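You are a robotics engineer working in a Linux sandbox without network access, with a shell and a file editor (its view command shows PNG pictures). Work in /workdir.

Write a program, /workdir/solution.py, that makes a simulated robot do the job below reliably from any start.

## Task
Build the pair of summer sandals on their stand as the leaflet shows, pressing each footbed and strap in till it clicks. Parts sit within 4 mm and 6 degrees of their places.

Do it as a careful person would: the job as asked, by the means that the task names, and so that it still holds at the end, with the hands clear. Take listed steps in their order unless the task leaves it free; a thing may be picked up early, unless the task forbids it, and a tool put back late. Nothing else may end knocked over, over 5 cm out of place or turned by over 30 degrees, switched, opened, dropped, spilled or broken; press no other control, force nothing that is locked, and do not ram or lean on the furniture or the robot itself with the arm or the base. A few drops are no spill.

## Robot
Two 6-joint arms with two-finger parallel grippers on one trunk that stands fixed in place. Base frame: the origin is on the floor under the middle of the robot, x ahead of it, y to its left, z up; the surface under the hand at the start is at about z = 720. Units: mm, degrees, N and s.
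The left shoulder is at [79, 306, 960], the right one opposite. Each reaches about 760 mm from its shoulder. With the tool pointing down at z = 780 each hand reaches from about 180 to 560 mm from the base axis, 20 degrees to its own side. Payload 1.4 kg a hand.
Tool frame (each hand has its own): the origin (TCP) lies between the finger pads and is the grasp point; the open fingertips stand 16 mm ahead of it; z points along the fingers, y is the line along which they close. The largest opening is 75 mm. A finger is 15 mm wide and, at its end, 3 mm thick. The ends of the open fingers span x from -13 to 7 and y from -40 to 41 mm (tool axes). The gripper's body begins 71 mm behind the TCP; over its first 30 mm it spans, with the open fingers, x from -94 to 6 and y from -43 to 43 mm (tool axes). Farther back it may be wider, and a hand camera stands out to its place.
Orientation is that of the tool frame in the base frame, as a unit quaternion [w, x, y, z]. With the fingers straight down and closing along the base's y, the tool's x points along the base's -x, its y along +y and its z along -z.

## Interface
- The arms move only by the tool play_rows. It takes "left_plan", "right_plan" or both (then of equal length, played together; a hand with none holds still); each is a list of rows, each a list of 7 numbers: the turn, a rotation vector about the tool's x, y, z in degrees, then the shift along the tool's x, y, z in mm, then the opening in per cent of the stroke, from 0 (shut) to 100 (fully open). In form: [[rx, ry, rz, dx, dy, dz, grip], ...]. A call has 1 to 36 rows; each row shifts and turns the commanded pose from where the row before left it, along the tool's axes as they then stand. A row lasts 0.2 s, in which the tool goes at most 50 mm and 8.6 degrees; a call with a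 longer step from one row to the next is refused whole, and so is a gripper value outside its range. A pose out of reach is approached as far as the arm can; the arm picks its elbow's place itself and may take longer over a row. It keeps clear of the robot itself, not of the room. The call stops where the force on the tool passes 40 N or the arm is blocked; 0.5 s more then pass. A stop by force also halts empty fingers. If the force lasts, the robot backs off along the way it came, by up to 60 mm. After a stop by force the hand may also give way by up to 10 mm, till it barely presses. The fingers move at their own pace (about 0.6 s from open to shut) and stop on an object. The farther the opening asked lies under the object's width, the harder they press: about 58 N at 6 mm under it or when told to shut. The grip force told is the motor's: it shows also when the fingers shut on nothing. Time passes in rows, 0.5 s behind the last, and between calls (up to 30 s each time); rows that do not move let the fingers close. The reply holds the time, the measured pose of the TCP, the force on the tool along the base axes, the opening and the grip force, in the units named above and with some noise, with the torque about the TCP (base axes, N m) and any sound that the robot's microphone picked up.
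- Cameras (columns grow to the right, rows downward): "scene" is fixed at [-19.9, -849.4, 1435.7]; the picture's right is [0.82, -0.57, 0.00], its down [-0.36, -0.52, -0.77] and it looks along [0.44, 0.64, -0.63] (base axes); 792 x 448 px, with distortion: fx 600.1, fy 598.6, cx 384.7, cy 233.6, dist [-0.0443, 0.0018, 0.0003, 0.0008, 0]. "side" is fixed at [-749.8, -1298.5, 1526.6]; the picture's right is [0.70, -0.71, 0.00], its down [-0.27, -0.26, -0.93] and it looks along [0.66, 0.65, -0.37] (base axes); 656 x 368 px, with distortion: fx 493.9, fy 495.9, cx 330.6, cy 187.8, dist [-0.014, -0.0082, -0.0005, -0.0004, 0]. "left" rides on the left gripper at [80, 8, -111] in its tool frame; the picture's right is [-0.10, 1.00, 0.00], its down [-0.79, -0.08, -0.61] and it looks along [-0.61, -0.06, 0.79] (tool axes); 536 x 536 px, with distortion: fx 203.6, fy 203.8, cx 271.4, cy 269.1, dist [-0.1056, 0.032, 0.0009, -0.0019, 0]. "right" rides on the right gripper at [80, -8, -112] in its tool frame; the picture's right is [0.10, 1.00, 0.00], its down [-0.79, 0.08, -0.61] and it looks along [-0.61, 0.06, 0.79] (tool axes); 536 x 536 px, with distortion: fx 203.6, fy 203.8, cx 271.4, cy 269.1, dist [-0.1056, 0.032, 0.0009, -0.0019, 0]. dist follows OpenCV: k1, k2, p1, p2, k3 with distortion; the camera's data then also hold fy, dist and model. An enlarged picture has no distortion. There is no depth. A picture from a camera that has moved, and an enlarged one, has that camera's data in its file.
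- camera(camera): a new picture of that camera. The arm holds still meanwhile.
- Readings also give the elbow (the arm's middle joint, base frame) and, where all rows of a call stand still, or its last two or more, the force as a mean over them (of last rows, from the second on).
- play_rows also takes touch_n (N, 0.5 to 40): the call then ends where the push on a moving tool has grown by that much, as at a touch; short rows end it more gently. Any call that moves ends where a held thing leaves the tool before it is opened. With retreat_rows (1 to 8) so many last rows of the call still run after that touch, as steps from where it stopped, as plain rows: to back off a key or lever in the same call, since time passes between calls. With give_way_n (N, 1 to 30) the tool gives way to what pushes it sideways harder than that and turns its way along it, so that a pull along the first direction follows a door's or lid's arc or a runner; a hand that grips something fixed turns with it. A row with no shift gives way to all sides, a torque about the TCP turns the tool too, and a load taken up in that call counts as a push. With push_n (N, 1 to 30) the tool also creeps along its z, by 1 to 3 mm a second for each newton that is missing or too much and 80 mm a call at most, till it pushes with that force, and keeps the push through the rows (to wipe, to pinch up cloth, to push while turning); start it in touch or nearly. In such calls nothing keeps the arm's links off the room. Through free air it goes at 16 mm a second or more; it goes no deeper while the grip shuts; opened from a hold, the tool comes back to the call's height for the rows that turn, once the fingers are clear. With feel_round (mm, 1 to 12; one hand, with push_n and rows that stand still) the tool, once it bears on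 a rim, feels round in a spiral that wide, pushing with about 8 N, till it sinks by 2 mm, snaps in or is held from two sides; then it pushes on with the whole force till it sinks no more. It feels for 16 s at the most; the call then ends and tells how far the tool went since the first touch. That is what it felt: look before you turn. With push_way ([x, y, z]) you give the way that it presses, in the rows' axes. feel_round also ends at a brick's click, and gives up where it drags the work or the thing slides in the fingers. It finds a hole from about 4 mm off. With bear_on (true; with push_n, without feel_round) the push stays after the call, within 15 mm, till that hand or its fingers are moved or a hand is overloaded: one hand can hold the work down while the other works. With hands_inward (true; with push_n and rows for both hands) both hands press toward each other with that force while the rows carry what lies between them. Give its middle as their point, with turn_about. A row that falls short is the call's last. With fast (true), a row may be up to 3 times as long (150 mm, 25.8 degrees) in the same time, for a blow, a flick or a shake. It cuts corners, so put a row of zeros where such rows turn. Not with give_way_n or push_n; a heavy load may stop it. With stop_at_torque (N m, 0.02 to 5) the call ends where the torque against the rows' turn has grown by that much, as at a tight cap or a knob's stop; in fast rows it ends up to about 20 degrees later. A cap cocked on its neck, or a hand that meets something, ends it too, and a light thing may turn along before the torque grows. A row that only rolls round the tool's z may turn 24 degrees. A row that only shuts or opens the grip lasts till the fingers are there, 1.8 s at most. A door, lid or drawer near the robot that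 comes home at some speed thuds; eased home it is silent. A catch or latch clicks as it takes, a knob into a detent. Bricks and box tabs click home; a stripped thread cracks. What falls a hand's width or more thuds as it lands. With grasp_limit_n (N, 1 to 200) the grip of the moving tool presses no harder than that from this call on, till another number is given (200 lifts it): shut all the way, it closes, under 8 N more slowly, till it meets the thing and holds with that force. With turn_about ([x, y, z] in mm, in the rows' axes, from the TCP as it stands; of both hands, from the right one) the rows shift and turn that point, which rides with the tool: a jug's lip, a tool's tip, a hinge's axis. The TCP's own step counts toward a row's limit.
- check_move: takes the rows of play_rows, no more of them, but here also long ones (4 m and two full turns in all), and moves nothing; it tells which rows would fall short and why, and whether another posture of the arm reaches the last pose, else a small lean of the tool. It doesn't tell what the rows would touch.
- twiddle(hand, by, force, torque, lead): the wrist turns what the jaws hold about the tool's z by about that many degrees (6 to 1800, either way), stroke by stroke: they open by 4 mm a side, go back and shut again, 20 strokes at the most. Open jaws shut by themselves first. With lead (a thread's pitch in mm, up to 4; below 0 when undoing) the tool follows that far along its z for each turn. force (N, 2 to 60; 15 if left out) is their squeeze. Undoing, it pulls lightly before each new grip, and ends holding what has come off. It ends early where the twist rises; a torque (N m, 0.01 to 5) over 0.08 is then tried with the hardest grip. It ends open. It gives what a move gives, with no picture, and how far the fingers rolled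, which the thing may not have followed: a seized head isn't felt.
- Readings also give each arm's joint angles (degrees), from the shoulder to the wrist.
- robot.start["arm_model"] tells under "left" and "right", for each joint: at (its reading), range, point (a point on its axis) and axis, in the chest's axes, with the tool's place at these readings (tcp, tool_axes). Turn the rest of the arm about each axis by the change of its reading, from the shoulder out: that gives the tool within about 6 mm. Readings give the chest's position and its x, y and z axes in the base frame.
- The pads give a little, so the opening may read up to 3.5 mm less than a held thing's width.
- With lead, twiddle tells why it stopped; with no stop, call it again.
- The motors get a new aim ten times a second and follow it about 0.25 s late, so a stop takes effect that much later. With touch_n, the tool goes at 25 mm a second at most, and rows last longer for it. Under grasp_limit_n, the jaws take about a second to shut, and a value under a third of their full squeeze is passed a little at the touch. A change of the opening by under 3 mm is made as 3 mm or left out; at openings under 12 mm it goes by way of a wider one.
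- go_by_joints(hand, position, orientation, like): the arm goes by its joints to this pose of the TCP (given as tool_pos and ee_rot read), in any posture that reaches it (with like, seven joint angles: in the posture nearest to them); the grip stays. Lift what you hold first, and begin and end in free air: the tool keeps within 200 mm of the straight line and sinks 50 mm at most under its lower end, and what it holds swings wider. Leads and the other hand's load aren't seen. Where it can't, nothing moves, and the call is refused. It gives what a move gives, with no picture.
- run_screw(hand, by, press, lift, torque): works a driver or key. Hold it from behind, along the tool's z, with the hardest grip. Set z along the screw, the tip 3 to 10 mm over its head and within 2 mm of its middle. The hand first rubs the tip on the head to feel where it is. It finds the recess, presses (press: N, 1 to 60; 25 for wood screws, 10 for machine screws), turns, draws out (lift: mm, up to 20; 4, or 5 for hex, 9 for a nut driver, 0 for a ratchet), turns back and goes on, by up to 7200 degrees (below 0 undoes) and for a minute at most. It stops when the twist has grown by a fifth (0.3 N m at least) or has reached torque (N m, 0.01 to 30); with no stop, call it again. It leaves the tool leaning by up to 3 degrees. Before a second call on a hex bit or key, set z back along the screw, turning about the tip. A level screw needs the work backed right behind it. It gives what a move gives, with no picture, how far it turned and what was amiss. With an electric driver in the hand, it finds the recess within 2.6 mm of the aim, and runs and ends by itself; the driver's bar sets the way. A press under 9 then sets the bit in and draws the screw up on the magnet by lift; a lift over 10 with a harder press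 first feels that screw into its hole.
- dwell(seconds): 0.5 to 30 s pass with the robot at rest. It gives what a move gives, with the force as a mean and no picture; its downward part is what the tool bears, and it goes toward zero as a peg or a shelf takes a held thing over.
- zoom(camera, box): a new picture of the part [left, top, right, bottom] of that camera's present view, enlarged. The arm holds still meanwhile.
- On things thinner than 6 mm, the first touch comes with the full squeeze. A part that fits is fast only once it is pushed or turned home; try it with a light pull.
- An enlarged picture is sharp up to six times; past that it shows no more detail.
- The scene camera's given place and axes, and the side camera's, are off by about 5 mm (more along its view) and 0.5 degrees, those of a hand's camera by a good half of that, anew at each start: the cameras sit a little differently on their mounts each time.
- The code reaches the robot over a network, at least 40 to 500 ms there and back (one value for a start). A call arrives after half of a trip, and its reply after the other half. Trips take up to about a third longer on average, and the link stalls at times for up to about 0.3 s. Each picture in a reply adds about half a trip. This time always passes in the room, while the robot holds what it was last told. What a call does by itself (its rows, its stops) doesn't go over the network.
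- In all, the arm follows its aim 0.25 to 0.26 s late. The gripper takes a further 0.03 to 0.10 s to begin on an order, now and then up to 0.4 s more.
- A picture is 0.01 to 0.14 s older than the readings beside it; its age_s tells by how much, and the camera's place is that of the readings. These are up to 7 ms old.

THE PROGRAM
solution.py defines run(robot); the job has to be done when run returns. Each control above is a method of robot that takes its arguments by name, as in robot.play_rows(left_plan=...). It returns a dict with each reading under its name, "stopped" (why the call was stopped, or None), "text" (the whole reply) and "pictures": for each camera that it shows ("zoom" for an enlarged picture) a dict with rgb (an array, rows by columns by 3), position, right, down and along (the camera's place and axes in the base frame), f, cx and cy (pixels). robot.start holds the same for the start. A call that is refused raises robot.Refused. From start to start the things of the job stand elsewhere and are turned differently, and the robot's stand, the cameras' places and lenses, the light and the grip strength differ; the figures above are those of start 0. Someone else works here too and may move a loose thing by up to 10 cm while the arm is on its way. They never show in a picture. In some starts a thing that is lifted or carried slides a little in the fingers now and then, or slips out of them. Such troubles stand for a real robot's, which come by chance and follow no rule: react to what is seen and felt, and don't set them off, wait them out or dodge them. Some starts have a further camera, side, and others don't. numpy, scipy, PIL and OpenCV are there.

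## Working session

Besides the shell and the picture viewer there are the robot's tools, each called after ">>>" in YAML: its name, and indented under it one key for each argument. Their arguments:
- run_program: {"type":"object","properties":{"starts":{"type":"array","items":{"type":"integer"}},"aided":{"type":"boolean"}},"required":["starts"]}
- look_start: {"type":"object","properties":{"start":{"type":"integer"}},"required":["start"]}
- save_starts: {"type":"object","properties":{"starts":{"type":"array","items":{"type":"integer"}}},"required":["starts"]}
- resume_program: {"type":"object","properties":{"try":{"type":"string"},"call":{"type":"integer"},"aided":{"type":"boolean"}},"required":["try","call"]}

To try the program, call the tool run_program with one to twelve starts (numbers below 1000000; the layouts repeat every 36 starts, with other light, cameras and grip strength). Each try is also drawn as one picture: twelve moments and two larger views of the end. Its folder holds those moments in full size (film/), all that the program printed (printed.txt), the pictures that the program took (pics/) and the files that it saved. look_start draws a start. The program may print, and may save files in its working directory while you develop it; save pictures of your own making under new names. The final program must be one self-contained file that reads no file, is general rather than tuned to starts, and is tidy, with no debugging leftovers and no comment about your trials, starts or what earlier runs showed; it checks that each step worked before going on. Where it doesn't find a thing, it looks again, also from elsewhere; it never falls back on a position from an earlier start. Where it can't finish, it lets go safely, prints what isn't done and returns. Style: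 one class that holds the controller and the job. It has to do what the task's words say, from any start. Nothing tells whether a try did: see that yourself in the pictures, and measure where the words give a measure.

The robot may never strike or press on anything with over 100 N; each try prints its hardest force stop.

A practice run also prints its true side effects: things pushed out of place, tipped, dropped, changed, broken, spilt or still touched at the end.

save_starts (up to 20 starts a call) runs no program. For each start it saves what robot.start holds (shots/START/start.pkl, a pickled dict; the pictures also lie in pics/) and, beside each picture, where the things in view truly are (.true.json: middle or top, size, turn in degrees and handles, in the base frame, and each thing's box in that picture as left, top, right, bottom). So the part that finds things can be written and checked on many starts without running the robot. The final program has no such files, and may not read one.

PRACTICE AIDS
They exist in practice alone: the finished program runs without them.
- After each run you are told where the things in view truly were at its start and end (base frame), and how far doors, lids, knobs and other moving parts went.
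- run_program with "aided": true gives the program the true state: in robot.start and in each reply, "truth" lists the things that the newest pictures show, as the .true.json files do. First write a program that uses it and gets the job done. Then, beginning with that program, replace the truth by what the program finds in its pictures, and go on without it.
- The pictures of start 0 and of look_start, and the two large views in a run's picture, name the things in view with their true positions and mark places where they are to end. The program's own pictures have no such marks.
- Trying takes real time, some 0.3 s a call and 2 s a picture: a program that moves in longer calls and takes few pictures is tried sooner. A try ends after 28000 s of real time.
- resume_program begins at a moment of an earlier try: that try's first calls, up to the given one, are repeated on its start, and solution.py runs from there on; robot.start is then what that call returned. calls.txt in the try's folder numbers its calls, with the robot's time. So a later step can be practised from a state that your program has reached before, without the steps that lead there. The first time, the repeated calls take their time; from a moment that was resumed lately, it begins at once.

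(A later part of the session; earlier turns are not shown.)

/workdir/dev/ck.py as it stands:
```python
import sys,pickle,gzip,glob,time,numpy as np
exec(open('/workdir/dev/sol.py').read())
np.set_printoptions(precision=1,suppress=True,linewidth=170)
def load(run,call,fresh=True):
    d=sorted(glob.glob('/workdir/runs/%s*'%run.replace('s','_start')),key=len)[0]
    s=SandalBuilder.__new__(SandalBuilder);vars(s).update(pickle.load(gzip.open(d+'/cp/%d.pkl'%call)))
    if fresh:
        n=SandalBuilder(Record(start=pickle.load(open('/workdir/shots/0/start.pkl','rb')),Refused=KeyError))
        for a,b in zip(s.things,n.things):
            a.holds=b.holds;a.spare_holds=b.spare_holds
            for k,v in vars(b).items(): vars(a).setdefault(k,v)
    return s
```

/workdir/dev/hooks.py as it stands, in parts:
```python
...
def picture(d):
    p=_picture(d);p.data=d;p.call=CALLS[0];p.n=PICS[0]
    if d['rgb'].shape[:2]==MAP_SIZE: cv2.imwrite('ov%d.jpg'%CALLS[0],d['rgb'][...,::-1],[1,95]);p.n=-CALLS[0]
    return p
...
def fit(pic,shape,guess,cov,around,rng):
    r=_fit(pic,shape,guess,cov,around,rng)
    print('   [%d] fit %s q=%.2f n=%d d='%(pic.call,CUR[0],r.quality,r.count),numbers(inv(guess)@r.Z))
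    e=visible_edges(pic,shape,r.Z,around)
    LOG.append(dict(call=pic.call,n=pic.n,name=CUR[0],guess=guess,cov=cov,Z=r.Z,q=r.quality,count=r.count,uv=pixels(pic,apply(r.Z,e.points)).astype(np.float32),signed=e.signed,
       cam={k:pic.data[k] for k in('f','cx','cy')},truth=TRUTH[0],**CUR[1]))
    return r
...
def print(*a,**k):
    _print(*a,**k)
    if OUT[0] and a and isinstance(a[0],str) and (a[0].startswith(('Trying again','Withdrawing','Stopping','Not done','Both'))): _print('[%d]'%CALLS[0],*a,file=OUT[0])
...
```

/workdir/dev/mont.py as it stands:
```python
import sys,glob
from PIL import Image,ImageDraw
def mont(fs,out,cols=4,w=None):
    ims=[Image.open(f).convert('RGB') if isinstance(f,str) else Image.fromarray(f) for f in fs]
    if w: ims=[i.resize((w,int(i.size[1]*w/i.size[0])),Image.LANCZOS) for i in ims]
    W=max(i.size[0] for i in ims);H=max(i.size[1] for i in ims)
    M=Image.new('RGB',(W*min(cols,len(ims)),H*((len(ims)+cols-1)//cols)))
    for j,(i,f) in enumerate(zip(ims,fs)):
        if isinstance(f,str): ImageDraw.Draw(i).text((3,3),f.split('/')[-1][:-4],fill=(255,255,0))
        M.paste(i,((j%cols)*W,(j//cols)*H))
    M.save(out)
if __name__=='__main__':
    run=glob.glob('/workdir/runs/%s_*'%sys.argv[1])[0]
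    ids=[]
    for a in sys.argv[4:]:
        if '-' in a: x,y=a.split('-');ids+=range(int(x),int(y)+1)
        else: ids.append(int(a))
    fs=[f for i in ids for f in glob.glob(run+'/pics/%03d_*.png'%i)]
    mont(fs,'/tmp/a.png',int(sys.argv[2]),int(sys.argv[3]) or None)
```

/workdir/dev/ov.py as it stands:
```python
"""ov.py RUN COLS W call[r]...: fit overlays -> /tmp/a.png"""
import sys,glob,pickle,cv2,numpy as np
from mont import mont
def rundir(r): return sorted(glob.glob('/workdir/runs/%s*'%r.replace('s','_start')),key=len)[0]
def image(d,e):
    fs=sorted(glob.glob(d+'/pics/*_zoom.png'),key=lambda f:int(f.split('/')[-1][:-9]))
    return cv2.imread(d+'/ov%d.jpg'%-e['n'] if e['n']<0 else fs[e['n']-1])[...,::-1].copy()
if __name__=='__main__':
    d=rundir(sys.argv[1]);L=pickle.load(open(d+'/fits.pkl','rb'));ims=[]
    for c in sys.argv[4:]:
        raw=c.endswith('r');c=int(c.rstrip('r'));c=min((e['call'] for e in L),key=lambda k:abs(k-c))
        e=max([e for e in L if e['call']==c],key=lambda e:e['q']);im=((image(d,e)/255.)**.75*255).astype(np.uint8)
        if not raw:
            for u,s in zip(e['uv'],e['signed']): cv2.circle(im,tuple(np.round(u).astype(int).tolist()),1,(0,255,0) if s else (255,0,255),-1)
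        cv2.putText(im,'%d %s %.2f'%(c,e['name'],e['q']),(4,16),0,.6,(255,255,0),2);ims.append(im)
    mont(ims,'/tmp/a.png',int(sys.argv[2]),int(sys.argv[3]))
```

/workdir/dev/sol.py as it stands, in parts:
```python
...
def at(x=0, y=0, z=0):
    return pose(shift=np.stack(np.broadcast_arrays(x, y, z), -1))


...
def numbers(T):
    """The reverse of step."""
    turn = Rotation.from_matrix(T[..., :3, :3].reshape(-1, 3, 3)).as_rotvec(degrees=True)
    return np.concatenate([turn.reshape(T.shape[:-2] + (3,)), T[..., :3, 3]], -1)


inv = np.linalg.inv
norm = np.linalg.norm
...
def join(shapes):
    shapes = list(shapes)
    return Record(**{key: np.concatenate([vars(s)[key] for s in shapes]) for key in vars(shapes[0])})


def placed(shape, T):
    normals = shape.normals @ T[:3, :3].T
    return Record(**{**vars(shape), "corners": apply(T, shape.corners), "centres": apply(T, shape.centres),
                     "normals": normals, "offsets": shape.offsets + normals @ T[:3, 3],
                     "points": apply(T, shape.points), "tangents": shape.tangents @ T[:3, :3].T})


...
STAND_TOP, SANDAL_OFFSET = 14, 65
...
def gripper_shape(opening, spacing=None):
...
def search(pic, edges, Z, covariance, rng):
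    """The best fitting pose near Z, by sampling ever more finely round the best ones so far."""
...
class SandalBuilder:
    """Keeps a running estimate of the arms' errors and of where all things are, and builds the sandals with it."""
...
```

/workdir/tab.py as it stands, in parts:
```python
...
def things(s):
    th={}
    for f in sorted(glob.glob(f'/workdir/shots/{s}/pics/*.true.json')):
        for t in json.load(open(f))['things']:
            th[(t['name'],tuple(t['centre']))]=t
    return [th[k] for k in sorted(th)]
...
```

```bash
cd /workdir; python3 dev/lg.py 024s29 | grep -v "^ " | cut -c1-110 | sed -n '18,400p' | grep -v "OVERVIEW\|BACK OFF\|CONFIRM\|FOUND" | head -130
```

```text
[138 t=319] TAKE left left platform at [498. 115. 729.4] w 53.4 toolz [2. 0. -10.] cost 2.3 q [25. 47. 92. 30.
[147 t=335] PUT left left platform left opening 53.7 toolz [2. 0. -10.] cost 0 q [42. 59. 64. 48. 100. 44.]
[148] TEST DROP at row 5 of 16
Trying again: the left platform slipped out of the fingers
[151 t=342] LOCATE left platform
[166 t=359] LOCATE blue strap
[171 t=369] TAKE left left platform at [499.5 79.9 731.7] w 53.4 toolz [4. -1. -9.] cost 2.7 q [28. 43. 101. 1
[182 t=387] PUT left left platform left opening 54.0 toolz [4. 0. -9.] cost 0 q [43. 53. 77. 36. 104. 46.]
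[183] TEST DROP at row 2 of 15
Trying again: the left platform slipped out of the fingers
[185 t=392] LOCATE left platform
[200 t=410] LOCATE blue strap
[205 t=418] TAKE left left platform at [498.7 77.7 733.8] w 53.4 toolz [5. -1. -9.] cost 3.3 q [30. 40. 109. 5
[214 t=434] PUT left left platform left opening 54.0 toolz [5. 0. -9.] cost 0 q [45. 49. 86. 25. 110. 47.] l:l
[245 t=469] TAKE right right platform at [509.9 -313.2 728.5] w 53.4 toolz [1. -0. -10.] cost 2.1 q [-1. 48. 9
[257 t=501] PUT right right platform right opening 53.7 toolz [1. -0. -10.] cost 0 q [20. 44. 94. 37. 94. 20.]
[258] TEST DROP at row 2 of 12
Trying again: the right platform slipped out of the fingers
[261 t=508] LOCATE blue strap
[267 t=519] LOCATE right platform
[279 t=535] TAKE right right platform at [507.3 -303.9 729.8] w 53.4 toolz [2. -0. -10.] cost 2.3 q [0. 42. 10
[291 t=552] PUT right right platform right opening 53.7 toolz [2. -0. -10.] cost 0 q [21. 38. 104. 26. 96. 21.
[292] TEST DROP at row 5 of 12
Trying again: the right platform slipped out of the fingers
[294 t=558] LOCATE left platform
[302 t=568] LOCATE right platform
[330 t=599] TAKE right right platform at [501.4 -249.4 737. ] w 53.4 toolz [0. 2. -10.] cost 2.0 q [2. 53. 82.
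[340 t=617] PUT right right platform right opening 53.2 toolz [0. -0. -10.] cost 0 q [19. 50. 84. 47. 93. 18.]
[341] TEST DROP at row 8 of 12
Trying again: the right platform slipped out of the fingers
[343 t=624] LOCATE left platform
[351 t=634] LOCATE right platform
[372 t=655] TAKE right right platform at [482.9 -188. 750.3] w 53.4 toolz [4. -2. -9.] cost 2.7 q [23. 35. 109
[382 t=669] PUT right right platform right opening 54.0 toolz [4. -0. -9.] cost 0 q [22. 33. 114. 12. 100. 21.
[412 t=704] TAKE left right footbed at [493.1 234.8 731.4] w 44.5 toolz [1. -0. -10.] cost 2.1 q [9. 48. 90. 3
[426 t=735] PUT left right footbed REST [435.5 82.6 728.5] opening 44.3 toolz [1. 0. -10.] cost 0.1 q [30. 48.
[442 t=758] TAKE right right footbed at [436.3 82.6 730.5] w 44.5 toolz [4. 0. -9.] cost 2.7 q [50. 60. 67. 39
[456 t=790] PUT right right footbed right opening 44.0 toolz [4. -0. -9.] cost 0 q [21. 34. 108. 19. 98. 18.] 
[490 t=826] PRESS right footbed [0 -20 12] r:ST.81/77 r:rf.90/28 s0.8(2) [502] HEARD snap [[-0.4, -0.7, 18.5]]
[507 t=856] TAKE right left footbed at [511.1 -433.6 731.7] w 44.5 toolz [2. 0. -10.] cost 2.3 q [-16. 49. 87.
[517 t=873] PUT right left footbed left opening 44.0 toolz [2. 0. -10.] cost 0 q [36. 50. 77. 42. 98. 32.] r:l
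[550 t=907] PRESS left footbed [0 -20 12] r:ST.72/70 r:lf.91/30 s2.0(2) [562] HEARD snap [[-1.8, -0.3, 16.2]] 
[567 t=935] TAKE left red strap at [592.6 363.2 735.2] w 2.6 toolz [4. -1. -9.] cost 4.2 q [-15. 64. 64. 32. 7
[579 t=971] PUT left red strap REST [415.8 197. 738.2] opening 4.1 toolz [3. 4. -9.] cost 0.0 q [22. 30. 128. 
[586] stopped in row 5 (left hand): the force on the tool changed by as much [[0.1, 0.6, 0.2]] l:rs.87/131
[591 t=996] TAKE left red strap at [415.8 197.1 737.9] w 2.6 toolz [1. -0. -10.] cost 3.2 q [11. 43. 101. 31. 
[601 t=1012] PUT left red strap REST [496.4 245.5 738.1] opening 2.7 toolz [-0. 1. -10.] cost 0.0 q [3. 46. 95
[616 t=1036] TAKE left red strap at [496.5 246.3 738.9] w 2.6 toolz [-0. -1. -10.] cost 3.2 q [10. 45. 96. 39.
[628 t=1058] PUT left red strap left opening 2.7 toolz [10. 1. -1.] cost 5.2 q [44. 66. 100. -64. 140. 99.] l:
[666 t=1106] TAKE right red strap at [526.5 -38.5 771.4] w 19.9 toolz [-2. 6. -8.] cost 3.0 q [15. 71. 45. 64.
Trying again: no free way for the left arm
[669 t=1115] TAKE right red strap at [526.5 -38.5 771.4] w 19.9 toolz [-2. 8. -6.] cost 4.2 q [18. 68. 46. 59.
[684 t=1150] PUT right red strap left opening 19.2 toolz [-0. 7. -7.] cost 0.5 q [20. 64. 52. 48. 49. -67.]
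[685] TEST DROP at row 5 of 14
Trying again: the red strap slipped out of the fingers
[687 t=1156] LOCATE left platform
[695 t=1165] LOCATE red strap
[725 t=1204] LOCATE right platform
[732 t=1212] LOCATE left platform
[739 t=1221] TAKE right left platform at [468.1 -41.8 747. ] w 53.4 toolz [1. -0. -10.] cost 2.1 q [35. 57. 67
[752 t=1241] PUT right left platform left opening 53.7 toolz [1. 0. -10.] cost 0 q [35. 56. 71. 48. 94. 30.] r
[782 t=1272] TAKE left red strap at [527.6 -38.5 762.6] w 2.6 toolz [7. -6. -5.] cost 5.4 q [42. 55. 105. -42.
Trying again: there is no room for the fingers at the red strap
[792 t=1307] LOCATE red strap
[802 t=1334] TAKE left red strap at [533.4 -35.5 760.2] w 2.6 toolz [8. -4. -5.] cost 11.0 q [42. 50. 104. -32
[817 t=1397] PUT left red strap left opening 2.7 toolz [9. -4. -1.] cost 5.2 q [45. 65. 101. -67. 113. -86.]
[818] TEST DROP at row 1 of 18
Trying again: the left arm was held up on its way
[820 t=1403] LOCATE left platform
[827 t=1415] LOCATE right platform
[834 t=1424] PUT left red strap left opening 2.4 toolz [9. -3. -2.] cost 5.2 q [47. 62. 106. -66. 119. -81.] l
[873 t=1470] LOCATE left platform
[882 t=1497] TAKE right left platform at [448.4 -36.8 747.6] w 53.4 toolz [-0. -0. -10.] cost 2.0 q [36. 61. 6
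[892 t=1515] PUT right left platform left opening 53.5 toolz [-0. 0. -10.] cost 0 q [33. 65. 53. 64. 89. 30.]
[893] TEST DROP at row 0 of 6
Trying again: the left platform slipped out of the fingers
[896 t=1521] LOCATE left platform
[911 t=1537] LOCATE right platform
[918 t=1545] LOCATE left platform
[925 t=1553] TAKE right left platform at [445.1 -40.5 747.2] w 54.8 toolz [2. 0. -10.] cost 3.3 q [39. 45. 90.
[935 t=1569] PUT right left platform left opening 55.4 toolz [2. 0. -10.] cost 0 q [37. 48. 86. 34. 98. 31.] r
[956 t=1591] LOCATE left platform
[963 t=1600] STRAIGHTEN right left platform [3. 1.1] r:lp.71/179 s1.3(1) l:ST.95/65 l:lp.65/117 l:lp.64/117 l:
[999 t=1639] PRESS red strap [0. 0. 34.8] r:ST.78/18 r:rs.84/127 s1.8(2) [1011] HEARD snap [[-0.3, -1.0, 18.0]
[1016 t=1667] TAKE right red strap at [505.3 -620.8 729.6] w 2.6 toolz [6. 0. -8.] cost 3.6 q [-36. 55. 84. 13
[1027 t=1688] PUT right red strap right opening 2.7 toolz [8. -5. -1.] cost 5.2 q [33. 60. 117. -70. 155. 101.
[1063 t=1736] PRESS red strap [0. 0. 34.8] r:ST.83/34 r:rs.84/112 s1.6(1) [1075] HEARD snap [[-0.5, -0.1, 17.8
[1080 t=1776] TAKE right white strap at [329. -565.8 733.7] w 2.6 toolz [2. 3. -9.] cost 4.4 q [-60. 43. 110. 
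[1093 t=1800] PUT right white strap right opening 3.8 toolz [10. -2. -1.] cost 5.2 q [37. 58. 125. -82. 137. -
[1094] TEST DROP at row 8 of 36
Trying again: the white strap slipped out of the fingers
[1096 t=1806] LOCATE white strap
[1109 t=1821] LOCATE blue strap
[1114 t=1828] TAKE right white strap at [338.5 -572.1 734.7] w 2.6 toolz [5. 5. -8.] cost 3.6 q [-56. 41. 110.
[1126 t=1848] PUT right white strap right opening 3.0 toolz [8. -5. -1.] cost 5.2 q [35. 54. 128. -76. 158. 10
[1128] TEST DROP at row 10 of 36
Trying again: the white strap slipped out of the fingers
[1131 t=1864] LOCATE white strap
[1144 t=1882] LOCATE right platform
[1151 t=1892] TAKE right white strap at [534.6 -428. 738.4] w 2.6 toolz [6. -3. -7.] cost 4.4 q [-4. 45. 110. 
[1161 t=1909] PUT right white strap right opening 3.0 toolz [7. -7. -0.] cost 3.6 q [38. 59. 121. -76. 172. 10
[1162] TEST DROP at row 35 of 36
Trying again: the white strap slipped out of the fingers
[1165 t=1922] LOCATE white strap
[1179 t=1942] LOCATE right platform
[1186 t=1949] TAKE right white strap at [550.6 -288.6 738.3] w 2.6 toolz [5. -4. -8.] cost 5.6 q [12. 55. 81. 
[1197 t=1967] PUT right white strap right opening 3.0 toolz [8. -5. -1.] cost 5.2 q [36. 54. 129. -77. 158. 10
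[1231 t=2013] PRESS white strap [0. 0. 51.6] r:ST.80/43 r:ws.84/123 s1.4(1) [1242] HEARD snap [[0.2, 0.3, 13.6
[1247 t=2054] TAKE left white strap at [322.5 281.1 748.9] w 19.9 toolz [0. -7. -8.] cost 4.2 q [-13. 19. 131.
[1258 t=2080] PUT left white strap left opening 19.2 toolz [0. -7. -7.] cost 0.5 q [29. 55. 65. 34. 53. -52.] 
[1297 t=2125] PRESS white strap [0. 0. 51.6] r:ST.69/39 r:ST.80/39!4 r:ws.91/135 s1.8(1) [1308] HEARD snap [[1
[1313 t=2160] LOCATE left platform
[1320 t=2169] STRAIGHTEN right left platform [2.7 1.4] r:lp.68/171 r:lp.68/171 s1.2(3) s1.0(2) l:ST.99/28 l:lp
[1361 t=2213] TAKE right blue strap at [326.5 153.1 744.7] w 19.9 toolz [-0. 5. -9.] cost 3.0 q [57. 47. 76. 3
[1374 t=2241] PUT right blue strap left opening 19.2 toolz [-0. 5. -9.] cost 0.5 q [29. 43. 78. 44. 65. -60.]
[1375] TEST DROP at row 16 of 20
Trying again: the blue strap slipped out of the fingers
[1378 t=2249] LOCATE left platform
[1386 t=2260] LOCATE right platform
[1393 t=2269] LOCATE blue strap
[1407 t=2284] LOCATE left platform
[1414 t=2292] STRAIGHTEN right left platform [3. 1.4] r:lp.70/139 r:lp.69/141 s0.9(1) s1.5(3) l:ST.99/67 l:lp.
[1451 t=2329] TAKE left blue strap at [434.1 -15.9 765.4] w 2.6 toolz [-3. -4. -9.] cost 3.6 q [26. 47. 97. 39
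[1463 t=2355] PUT left blue strap left opening 4.1 toolz [10. -0. 0.] cost 0.5 q [58. 66. 104. -80. 147. -94.]
[1500 t=2405] PRESS blue strap [0. 0. 72.3] r:ST.77/53 r:bs.82/129 s1.3(1) [1510] HEARD snap [[0.7, -0.6, 12.1
[1515 t=2443] TAKE right blue strap at [340.3 -357.2 743.9] w 19.9 toolz [0. -3. -10.] cost 2.2 q [-9. 14. 128
[1524 t=2462] PUT right blue strap right opening 19.2 toolz [-0. 2. -10.] cost 0.5 q [19. 39. 83. 55. 78. -75.
[1558 t=2504] PRESS blue strap [0. 0. 72.3] r:ST.84/78 r:bs.80/118 s1.3(1) [1568] HEARD snap [[0.3, 0.1, 13.0]
[1573 t=2534] LOCATE left platform
[1621 t=2608] LOCATE right platform
```

```bash
cd /workdir; python3 dev/lg.py 024s19 986 1012 -a | cut -c1-200; python3 dev/lg.py 024s29 1573 1650 | cut -c1-900
```

```text
  [986] fit r:right platform q=0.72 n=119 d= [0.1 -0. -0. -0.2 -0.2 0.1] T[-6.5 3.7 -0.5] plat [1.1 1.7] clicked True
[986 t=1623] LOCATE left platform
[986 t=1623] CONFIRM left platform
  [989] fit l:stand q=0.95 n=34 d= [0. -0.1 -0.1 1.4 -1.1 1. ] T[-7. 3.9 1. ]
  [990] fit l:left platform q=0.50 n=106 d= [-2.8 5.3 -1.6 0.2 -0.7 -4.3]
  [990] fit l:left platform q=0.53 n=86 d= [-2.8 9.1 -1.1 -0. 0.5 -8.4] T[-7.6 2.5 -5.2]
  [992] fit l:stand q=0.93 n=34 d= [-0. 0.1 -0. -0.5 -0.4 -0.4] T[-7. 3.9 1. ]
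  [993] fit l:left platform q=0.55 n=135 d= [0.5 -0.1 0.6 0.9 0.5 -0.9]
  [993] fit l:left platform q=0.49 n=101 d= [2.1 4.9 1.6 -0.1 2.2 -4.2] T[-7.2 1.8 -6.2]
  [994] fit l:board q=0.67 n=48 d= [0.2 -0.1 -0. -0. 0. 0.7] sure True
[994 t=1645] LOCATE right platform
[994 t=1645] CONFIRM right platform
  [998] fit r:stand q=0.76 n=52 d= [-0. -0. 0. -1.1 -1.4 -0.6] T[-7. 4. 1.]
  [999] fit r:right platform q=0.63 n=78 d= [1.1 -1. -0.1 0.2 2.3 -2.6]
  [999] fit r:right platform q=0.48 n=43 d= [-3.2 -9. 1.7 -2. -0.3 -12.1] T[-4.6 3.6 -2.9]
  [1001] fit r:stand q=0.62 n=54 d= [0.1 -0.5 -0.1 0.9 0.9 -1. ]
  [1001] fit r:stand q=0.64 n=50 d= [0.6 -1.8 -0.7 -2.7 3.1 -9. ] T[-7. 4. 1.]
  [1002] fit r:right platform q=0.60 n=107 d= [-0.8 1.2 -0.1 0. -1.4 2.4]
  [1002] fit r:right platform q=0.45 n=28 d= [-1.1 9.3 0.4 -3. -0.7 -11.3] T[-5.8 3.2 -0.4]
  [1003] fit r:board q=0.75 n=57 d= [0.2 0. -0.2 0.1 1.4 0.6] sure True in:False [-2.5 4.6 -0.7 -0.5 -0.1 -6.8]
[1003 t=1666] LOCATE left platform
[1003 t=1666] CONFIRM left platform
  [1007] fit l:stand q=0.99 n=58 d= [-0.2 0.1 -0.1 0.6 -0.7 0.4] T[-7.1 4. 1. ]
  [1008] fit l:left platform q=0.51 n=116 d= [-1.6 -0.8 1.4 -2.4 -2.1 1.7]
  [1008] fit l:left platform q=0.45 n=123 d= [-3.2 -6.9 1.9 -2. -0.5 0.2] T[-8.9 4.3 -4.7]
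  [1010] fit l:stand q=0.99 n=74 d= [-0.1 -0.1 -0. 1.1 0.4 1.5] T[-7.1 4. 1. ]
  [1011] fit l:left platform q=0.48 n=118 d= [0.2 -0.3 -0.5 0.7 -0.8 -0. ]
  [1011] fit l:left platform q=0.51 n=118 d= [4. 2.3 -1. 1.8 -0.5 1.7] T[-9.5 3.9 -5.3]
  [1012] fit l:board q=0.83 n=55 d= [0. 0.1 -0.1 -0.2 -0.9 -0.8] sure True in:False [-4.1 3.7 0.4 -2.3 -2.5 -5.4]
[1012 t=1686] TAKE right left platform at [385.8 3.2 738.1] w 53.4 toolz [4. 1. -9.] cost 3.3 q [48. 36. 110. 13. 105. 47.]
 r:rp.61/122 r:rp.46/100!15 plat [0.9 1.4] clicked True
[1573 t=2534] LOCATE left platform
[1573 t=2534] CONFIRM left platform r:ST.00/0 r:lp.39/61!10 r:lp.37/67!12 r:ST.78/27 r:lp.35/67 r:lp.46/76!10 r:ST.80/40 r:lp.47/119 r:lp.58/103!6 r:ST.81/56 r:lp.36/123 r:lp.45/106!8 sure False
[1585 t=2554] OVERVIEW right [468 -31]
FOUND left platform [478.6 -30.8 732.5] off truth [10.3 0.2 -10.6]
[1592 t=2558] CONFIRM left platform r:ST.72/49 r:lp.54/27!21 r:lp.55/55!22 r:ST.56/54 r:ST.27/66!4 r:lp.30/120!4 r:lp.46/54!6 r:ST.59/87 r:ST.61/84 r:lp.38/145!6 r:lp.35/147!14 r:ST.60/59 r:ST.59/63!4 r:lp.20/131 r:lp.31/131!17 sure False
[1604 t=2579] OVERVIEW right [468 -31]
FOUND left platform [477.1 -35.3 734.7] off truth [9. -3.6 -8.2]
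[1611 t=2585] CONFIRM left platform r:ST.83/92 r:lp.45/97!6 r:lp.46/110!8 r:ST.66/80 r:ST.72/76 r:lp.41/105 r:lp.50/44!8 r:ST.84/37 r:lp.55/43 r:lp.46/87!13 r:BO.82/49 sure True
[1621 t=2608] LOCATE right platform
[1621 t=2608] CONFIRM right platform r:ST.79/57 r:rp.62/153 r:rp.61/155 r:ST.82/60 r:rp.60/136 r:rp.61/132 r:BO.81/40 sure True in:False [-0.5 -2.8 -0.5 -2.6 -1. -4.5]
[1628 t=2619] LOCATE left platform
[1628 t=2619] CONFIRM left platform r:ST.63/33 r:ST.69/38 r:lp.44/92!6 r:lp.43/97!12 r:ST.81/28 r:lp.27/92!3 r:lp.41/76!10 r:ST.56/42 r:ST.64/40!5 r:lp.40/160 r:lp.44/125!7 r:ST.91/58 r:lp.38/134 r:lp.61/137!6 r:BO.88/33 sure True
[1641 t=2641] BACK OFF
Both sandals are built.
calls 1645 cpu 405 MB 551
left [0.5 0.2 -0.2 -1.2 0.5 1.3 0.2 -0.3 -0.2 0.8 0.7 3. -0.1 0. 0.1 1.4 0.3 2.8 0. 0. 0.3 0.7 -0. 0. -0. 0. 0. -0. ]
right [-1.1 0.4 -0.1 -0.3 -1.5 0.2 -0.2 -0.9 0.2 0.3 -0.4 4.9 0.5 -0. -0.3 2.2 -0.8 -2.8 0. 0. 0.4 0.8 0. -0. 0. 0. 0. 0. ]
```

```bash
cd /workdir/dev; python3 ov.py 024s19 3 520 990 993 999 1002 1008 1011
```

```text
(no output)
```

View /tmp/a.png

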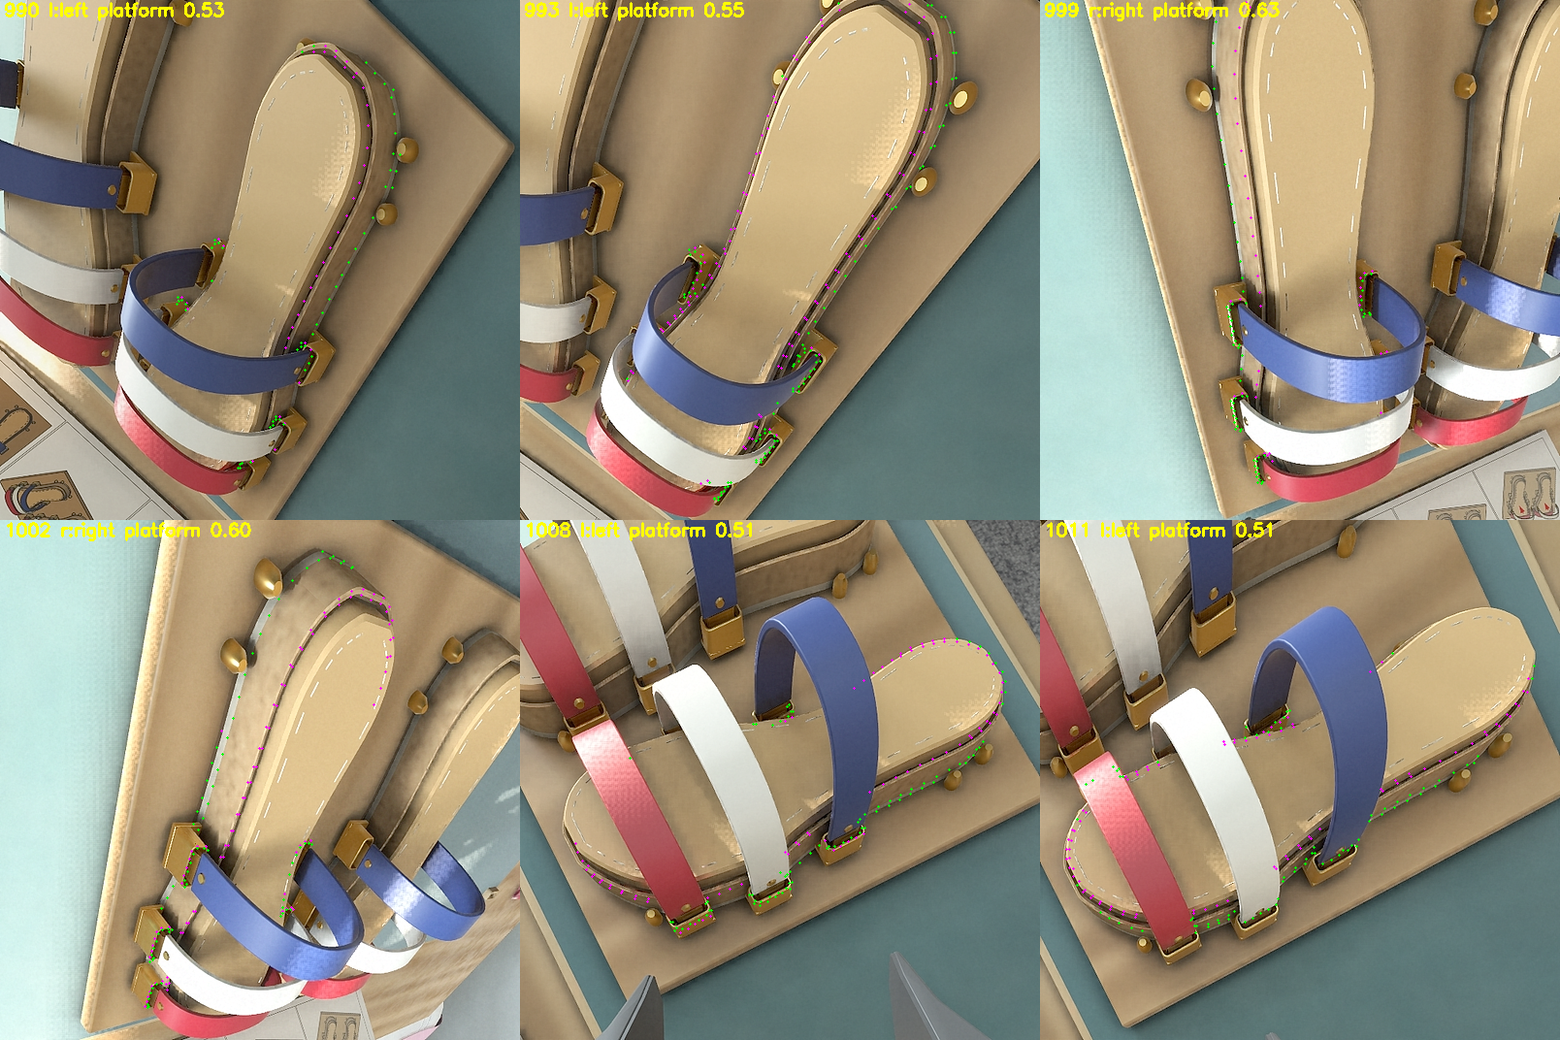

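```bash
cd /workdir/dev; cat > asm.py <<'EOF'
"""asm.py RUN...: refit platform looks with clicked riders as one shape"""
import sys
from ck import *
from ov import rundir,image
n=SandalBuilder(Record(start=pickle.load(open('/workdir/shots/0/start.pkl','rb')),Refused=KeyError))
seats=[s for st in n.steps[1:] for s in st]
rng=np.random.default_rng(0)
rows=[]
for run in sys.argv[1:]:
    d=rundir(run);L=pickle.load(open(d+'/fits.pkl','rb'));seen=set()
    for e in L:
        if 'platform' not in e['name'] or e['n']<0 or e['call'] in seen or e['held']: continue
        seen.add(e['call'])
        i=e['index'][0];P=e['poses'][i];th=n.things[i]
        riders=[]
        for k,(x,T) in enumerate(zip(n.things,e['poses'])):
            if T is None or x.kind not in('strap','footbed'): continue
            for s in seats:
                if s.parent is th and s.name==x.name and norm(numbers(inv(P@s.T)@T))<0.6: riders.append((k,s))
        if not riders or rng.random()>(0.12,0.12,0.25,0.6)[len(riders)-1]: continue
        pic=picture({'rgb':image(d,e),**e['cam']})
        others=[placed(x.shape,T) for k,(x,T) in enumerate(zip(n.things,e['poses'])) if T is not None and k!=i and k not in dict(riders)]
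        others+=[placed(gripper_shape(a[1]),a[2]) for a in e['arms']]
        around=placed(join(others),inv(e['C']))
        whole=join([th.shape]+[placed(n.things[k].shape,s.T) for k,s in riders])
        t=time.time();r=fit(pic,whole,e['guess'],e['cov']+np.diag([1,1,1,1,1,1.]),around,rng);t=time.time()-t
        if not r.count: continue
        S=inv(e['poses'][1])@e['C']
        mir=-1 if 'left' in th.name else 1
        a,b=[numbers(inv(at(mir*65,0,STAND_TOP))@S@Z) for Z in (e['Z'],r.Z)]
        rows.append((len(riders),e['q'],r.quality,r.count,*a,*b,t))
R=np.array(rows)
for k in range(1,5):
    A=R[R[:,0]==k]
    if not len(A): continue
    print(k,len(A),'q old',np.percentile(A[:,1],(5,50)).round(2).tolist(),'new',np.percentile(A[:,2],(5,50)).round(2).tolist(),'n',int(np.median(A[:,3])),'t %.2f'%A[:,-1].mean())
    print('   old mean',A[:,4:10].mean(0),'sd',A[:,4:10].std(0),'\n   new mean',A[:,10:16].mean(0),'sd',A[:,10:16].std(0),'\n   diff med',np.median(A[:,10:16]-A[:,4:10],0),'mad',np.median(np.abs(A[:,10:16]-A[:,4:10]),0))
EOF
timeout 550 python3 asm.py 024s19 024s29 024s14 024s16 024s26 023s4 023s6
```

```text
1 15 q old [0.41, 0.64] new [0.54, 0.67] n 106 t 0.28
   old mean [-0.6 -0.7  0.8 -0.2 -2.6 -0.3] sd [1.1 1.4 1.6 1.8 8.3 1.5] 
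   new mean [-0.3 -0.5  0.8  0.2 -4.   0.2] sd [0.9 1.2 1.6 1.5 9.7 1.9] 
   diff med [ 0.3  0.2 -0.   0.1  0.1  0.3] mad [0.3 0.5 0.1 0.3 0.2 0.3]
2 22 q old [0.55, 0.68] new [0.66, 0.71] n 188 t 0.37
   old mean [-0.2 -0.   0.1 -0.6 -0.2 -1.1] sd [0.1 0.2 0.4 1.3 1.1 0.4] 
   new mean [-0.2  0.   0.1 -0.5 -0.2 -1. ] sd [0.3 0.4 0.5 1.2 1.  0.6] 
   diff med [ 0.  -0.   0.   0.   0.   0.1] mad [0.2 0.2 0.1 0.1 0.1 0.3]
3 35 q old [0.63, 0.7] new [0.7, 0.73] n 346 t 0.44
   old mean [-0.2 -0.1  0.  -0.4 -0.2 -0.8] sd [0.2 0.3 0.4 1.  0.8 0.4] 
   new mean [-0.1 -0.1 -0.  -0.3 -0.3 -0.5] sd [0.3 0.3 0.4 1.  0.9 0.7] 
   diff med [ 0.  -0.1 -0.1  0.  -0.1  0.2] mad [0.1 0.2 0.1 0.2 0.1 0.2]
4 39 q old [0.21, 0.47] new [0.34, 0.72] n 395 t 0.55
   old mean [-0.5 -0.4 -0.5 -0.9  3.8 -7.4] sd [1.9 2.5 1.  5.3 8.7 6.9] 
   new mean [ 0.1 -0.2 -0.2 -0.5  2.6 -2.8] sd [0.8 1.1 0.6 1.3 6.8 4.1] 
   diff med [ 0.1  0.2  0.  -0.1  0.2  3.6] mad [0.8 1.3 0.4 1.2 1.2 3.6]
```

```bash
cd /workdir; grep -n "slipped" runs/024_start21/log.txt | head -2; python3 dev/lg.py 024s21 325 440 -a | grep -v "stand\|board" | cut -c1-170 | head -70
```

```text
400:Trying again: the left footbed slipped out of the fingers
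  [329] fit ov:left footbed q=0.00 n=0 d= [0. -0. 0. 0. 0. 0.]
  [329] fit ov:left footbed q=0.00 n=0 d= [0. 0. 0. -0. 0. 0.]
  [329] fit ov:left footbed q=0.26 n=36 d= [0.1 0.1 0.1 2.2 0.3 -2.3]
[329 t=673] OVERVIEW right [426 -121]
  [336] fit ov:left footbed q=0.56 n=38 d= [-2.4 0.2 0.5 -1. 0.2 3.5]
  [336] fit ov:left footbed q=0.58 n=40 d= [-0.2 -0.2 1.3 0.9 -0.7 7.2]
  [336] fit ov:left footbed q=0.62 n=42 d= [-1. 0.2 0.8 -2.4 0.2 0.7]
  [336] fit ov:left footbed q=0.60 n=32 d= [-0.3 -0.2 -1. -3.2 -4.2 -3.9]
[336 t=680] OVERVIEW right [530 -104]
  [343] fit ov:left footbed q=0.63 n=37 d= [-0.9 -0.1 -0.2 -2.5 1. -2.4]
  [343] fit ov:left footbed q=0.63 n=38 d= [-0.3 -0.1 -0.4 -2.4 -1.6 4.4]
  [343] fit ov:left footbed q=0.69 n=29 d= [0.3 -0.2 0.1 -5.5 -1.6 4.8]
  [343] fit ov:left footbed q=0.00 n=0 d= [0. 0. 0. -0. 0. 0.]
[343 t=688] OVERVIEW right [316 -178]
  [350] fit ov:left footbed q=0.68 n=42 d= [-1.1 -0.9 -0.3 -1.9 2.4 0.6]
  [350] fit ov:left footbed q=0.59 n=44 d= [-1.7 -0.4 -1.8 -3.4 2.5 -0.5]
  [350] fit ov:left footbed q=0.71 n=36 d= [-1.7 1.4 0.3 1.6 -0.1 2.4]
  [350] fit ov:left footbed q=0.63 n=41 d= [-1.7 0.5 -1.6 -1.6 1.7 2.2]
  [350] fit ov:left footbed q=0.00 n=0 d= [0. -0. 0. 0. 0. 0.]
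  [350] fit ov:left footbed q=0.26 n=33 d= [0.8 0.2 -2.1 3.5 -0.7 3.2]
[350 t=697] OVERVIEW right [316 -178]
  [357] fit ov:left footbed q=0.64 n=36 d= [-1.3 -0.4 -0.1 -2.2 1.7 0.5]
  [357] fit ov:left footbed q=0.76 n=32 d= [-0.9 1.7 -0.4 2. -1.2 1.9]
  [357] fit ov:left footbed q=0.63 n=36 d= [1. 1.1 -1.5 -0.9 -2.8 -1. ]
  [357] fit ov:left footbed q=0.70 n=36 d= [-0.5 0.2 -0.2 -3.4 -1.8 5.6]
  [357] fit ov:left footbed q=0.36 n=40 d= [-0. 0.1 2.2 0.2 -0.3 -2.4]
  [357] fit ov:left footbed q=0.00 n=0 d= [0. -0. 0. 0. 0. 0.]
  [357] fit ov:left footbed q=0.00 n=0 d= [-0. 0. -0. 0. -0. 0.]
  [357] fit ov:left footbed q=0.00 n=0 d= [0. 0. -0. 0. 0. 0.]
[357 t=705] OVERVIEW right [530 -233]
  [364] fit ov:left footbed q=0.80 n=43 d= [-0.4 -3.2 -0.9 -3.5 0.2 1.4]
  [364] fit ov:left footbed q=0.50 n=38 d= [0. -0.7 -3. 0. 3.8 6.4]
  [364] fit ov:left footbed q=0.51 n=29 d= [-0.4 -1.3 -2. -3.2 0.5 2.1]
  [364] fit ov:left footbed q=0.00 n=0 d= [-0. -0. 0. 0. 0. -0.]
  [364] fit ov:left footbed q=0.38 n=20 d= [-0.3 0.1 0.4 -0.3 0.1 -2.6]
  [364] fit ov:left footbed q=0.40 n=41 d= [0. 0.1 -1. 2.3 -0.6 2.9]
  [364] fit ov:left footbed q=0.00 n=0 d= [0. 0. -0. 0. 0. -0.]
  [364] fit ov:left footbed q=0.37 n=43 d= [0.2 0.3 0.5 3.5 1.7 0.6]
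FOUND left footbed [455.1 -44.2 764.3] off truth [-47.8 112.6 -10.6]
[364 t=715] CONFIRM left footbed
  [367] fit r:left footbed q=0.90 n=43 d= [0.2 -0.3 0.9 -11.1 0.5 -5.8] T[-47.6 123. -16.6]
  [370] fit r:left footbed q=0.85 n=37 d= [0.2 -0.4 -0.3 -0.1 -1.2 1.6] T[-48.5 123.3 -15.6]
[371 t=728] LOCATE right platform
[371 t=728] CONFIRM right platform
  [374] fit r:right platform q=0.52 n=199 d= [-0.2 0.5 -0.1 -0.5 0.1 -0.3]
  [374] fit r:right platform q=0.52 n=224 d= [-1.6 0.6 0.3 -0.2 -0.7 0.9] T[-6.5 -0.6 -0.5]
  [377] fit r:right platform q=0.51 n=198 d= [0.2 -0.2 0. -0.9 0.2 0.2]
  [377] fit r:right platform q=0.52 n=199 d= [0.4 -0.2 -0. -1. 0.5 -0.1] T[-6.5 -0.1 -0.4]
[378 t=739] PRESS left footbed [0 -20 12]
  [381] fit r:left footbed q=0.68 n=24 d= [0.3 -0.3 -0.7 -0.2 -1.5 -1.1]
  [381] fit r:left footbed q=0.75 n=25 d= [-3.9 -0.5 2.6 3.9 -2.1 5.1] T[-49.5 123. -15.1] s1.6(2)
  [395] fit r:left platform q=0.76 n=186 d= [0.1 -0.1 0.1 1.7 -0.1 0.3] T[-7.2 -0.1 -0.7] plat [1.2 1.5] clicked False
Trying again: the left footbed didn't click
[395 t=767] BACK OFF
[396 t=769] LOCATE left footbed
[396 t=769] CONFIRM left footbed
  [399] fit r:left footbed q=0.60 n=37 d= [-2.4 0.6 0.7 1.4 -1.3 3. ]
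  [399] fit r:left footbed q=0.60 n=32 d= [-2.4 -0.8 0.8 0.5 -0.4 1.4] T[-50.6 121.7 -12.3]
  [402] fit r:left footbed q=0.55 n=24 d= [1.5 1.7 -0.7 -1.5 -0.3 -2.7]
  [402] fit r:left footbed q=0.84 n=24 d= [-0.1 2.7 -2.1 -0.3 -1.3 -3.5] T[-51.1 122.7 -15.1]
[403 t=777] TAKE right left footbed at [451.9 -33.7 760.2] w 44.5 toolz [1. 0. -10.] cost 2.1 q [35. 54. 71. 49. 94. 32.]
  [405] fit r:left footbed q=0.58 n=33 d= [-0.2 -0.7 -0.5 1. -0.1 0.1]
  [405] fit r:left footbed q=0.63 n=33 d= [-1.5 -1.5 -0.1 1.5 -1.2 2.8] T[-51.1 122.4 -14.7] s0.8(1) s0.4(1)
Trying again: the fingers missed the left footbed
[411 t=793] BACK OFF s0.8(1)
[414 t=797] LOCATE left footbed
[414 t=797] CONFIRM left footbed
  [418] fit r:left footbed q=0.78 n=30 d= [-0.3 0.3 -1. -0.8 -1.3 -1.8] T[-52.5 123.1 -16.6]
  [421] fit r:left footbed q=0.82 n=22 d= [0.2 -0.8 0. 1.9 0.7 0.8] T[-52.3 122.1 -15.7]
[422 t=807] TAKE right left footbed at [450.9 -34.4 759.4] w 44.5 toolz [3. -0. -9.] cost 2.7 q [39. 44. 90. 29. 103. 36.]
```

```bash
cd /workdir; cp -r src src_bak5; cat > /tmp/cnt.py <<'EOF'
import glob,re,numpy as np,collections
S=collections.defaultdict(list)
for f in glob.glob('/workdir/runs/02[234]_*/log.txt'):
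    last=collections.defaultdict(list)
    for l in open(f):
        m=re.search(r'\[(\d+)\] fit ov:(.*) q=(\S+) n=(\d+)',l)
        if m: last[m[2]].append((int(m[1]),float(m[3]),int(m[4])))
        m=re.search(r'FOUND (.*?) \[.*off truth \[(.*)\]',l)
        if m:
            c=last[m[1]][-1][0];b=max([x for x in last[m[1]] if x[0]==c],key=lambda x:x[1]*min(1,x[2]/60)**.3)
            off=np.linalg.norm([float(x) for x in m[2].split()])
            S[m[1].split()[-1],off<30].append((b[1],b[2]))
for k,v in sorted(S.items()):
    v=np.array(v);print(k,len(v),'q',np.percentile(v[:,0],(0,5,50)).round(2),'n',np.percentile(v[:,1],(0,5,50)))
EOF
python3 /tmp/cnt.py
```

```text
('footbed', np.False_) 1 q [0.8 0.8 0.8] n [43. 43. 43.]
('footbed', np.True_) 69 q [0.77 0.85 0.94] n [37.  43.4 90. ]
('platform', np.False_) 2 q [0.49 0.49 0.52] n [ 52.    57.35 105.5 ]
('platform', np.True_) 82 q [0.45 0.48 0.64] n [151.  190.2 230. ]
('stand', np.True_) 30 q [0.86 0.9  0.92] n [135.   142.25 167.  ]
('strap', np.False_) 207 q [0.4  0.43 0.54] n [14.  21.2 57. ]
('strap', np.True_) 209 q [0.41 0.55 0.79] n [ 26.   61.8 125. ]
```

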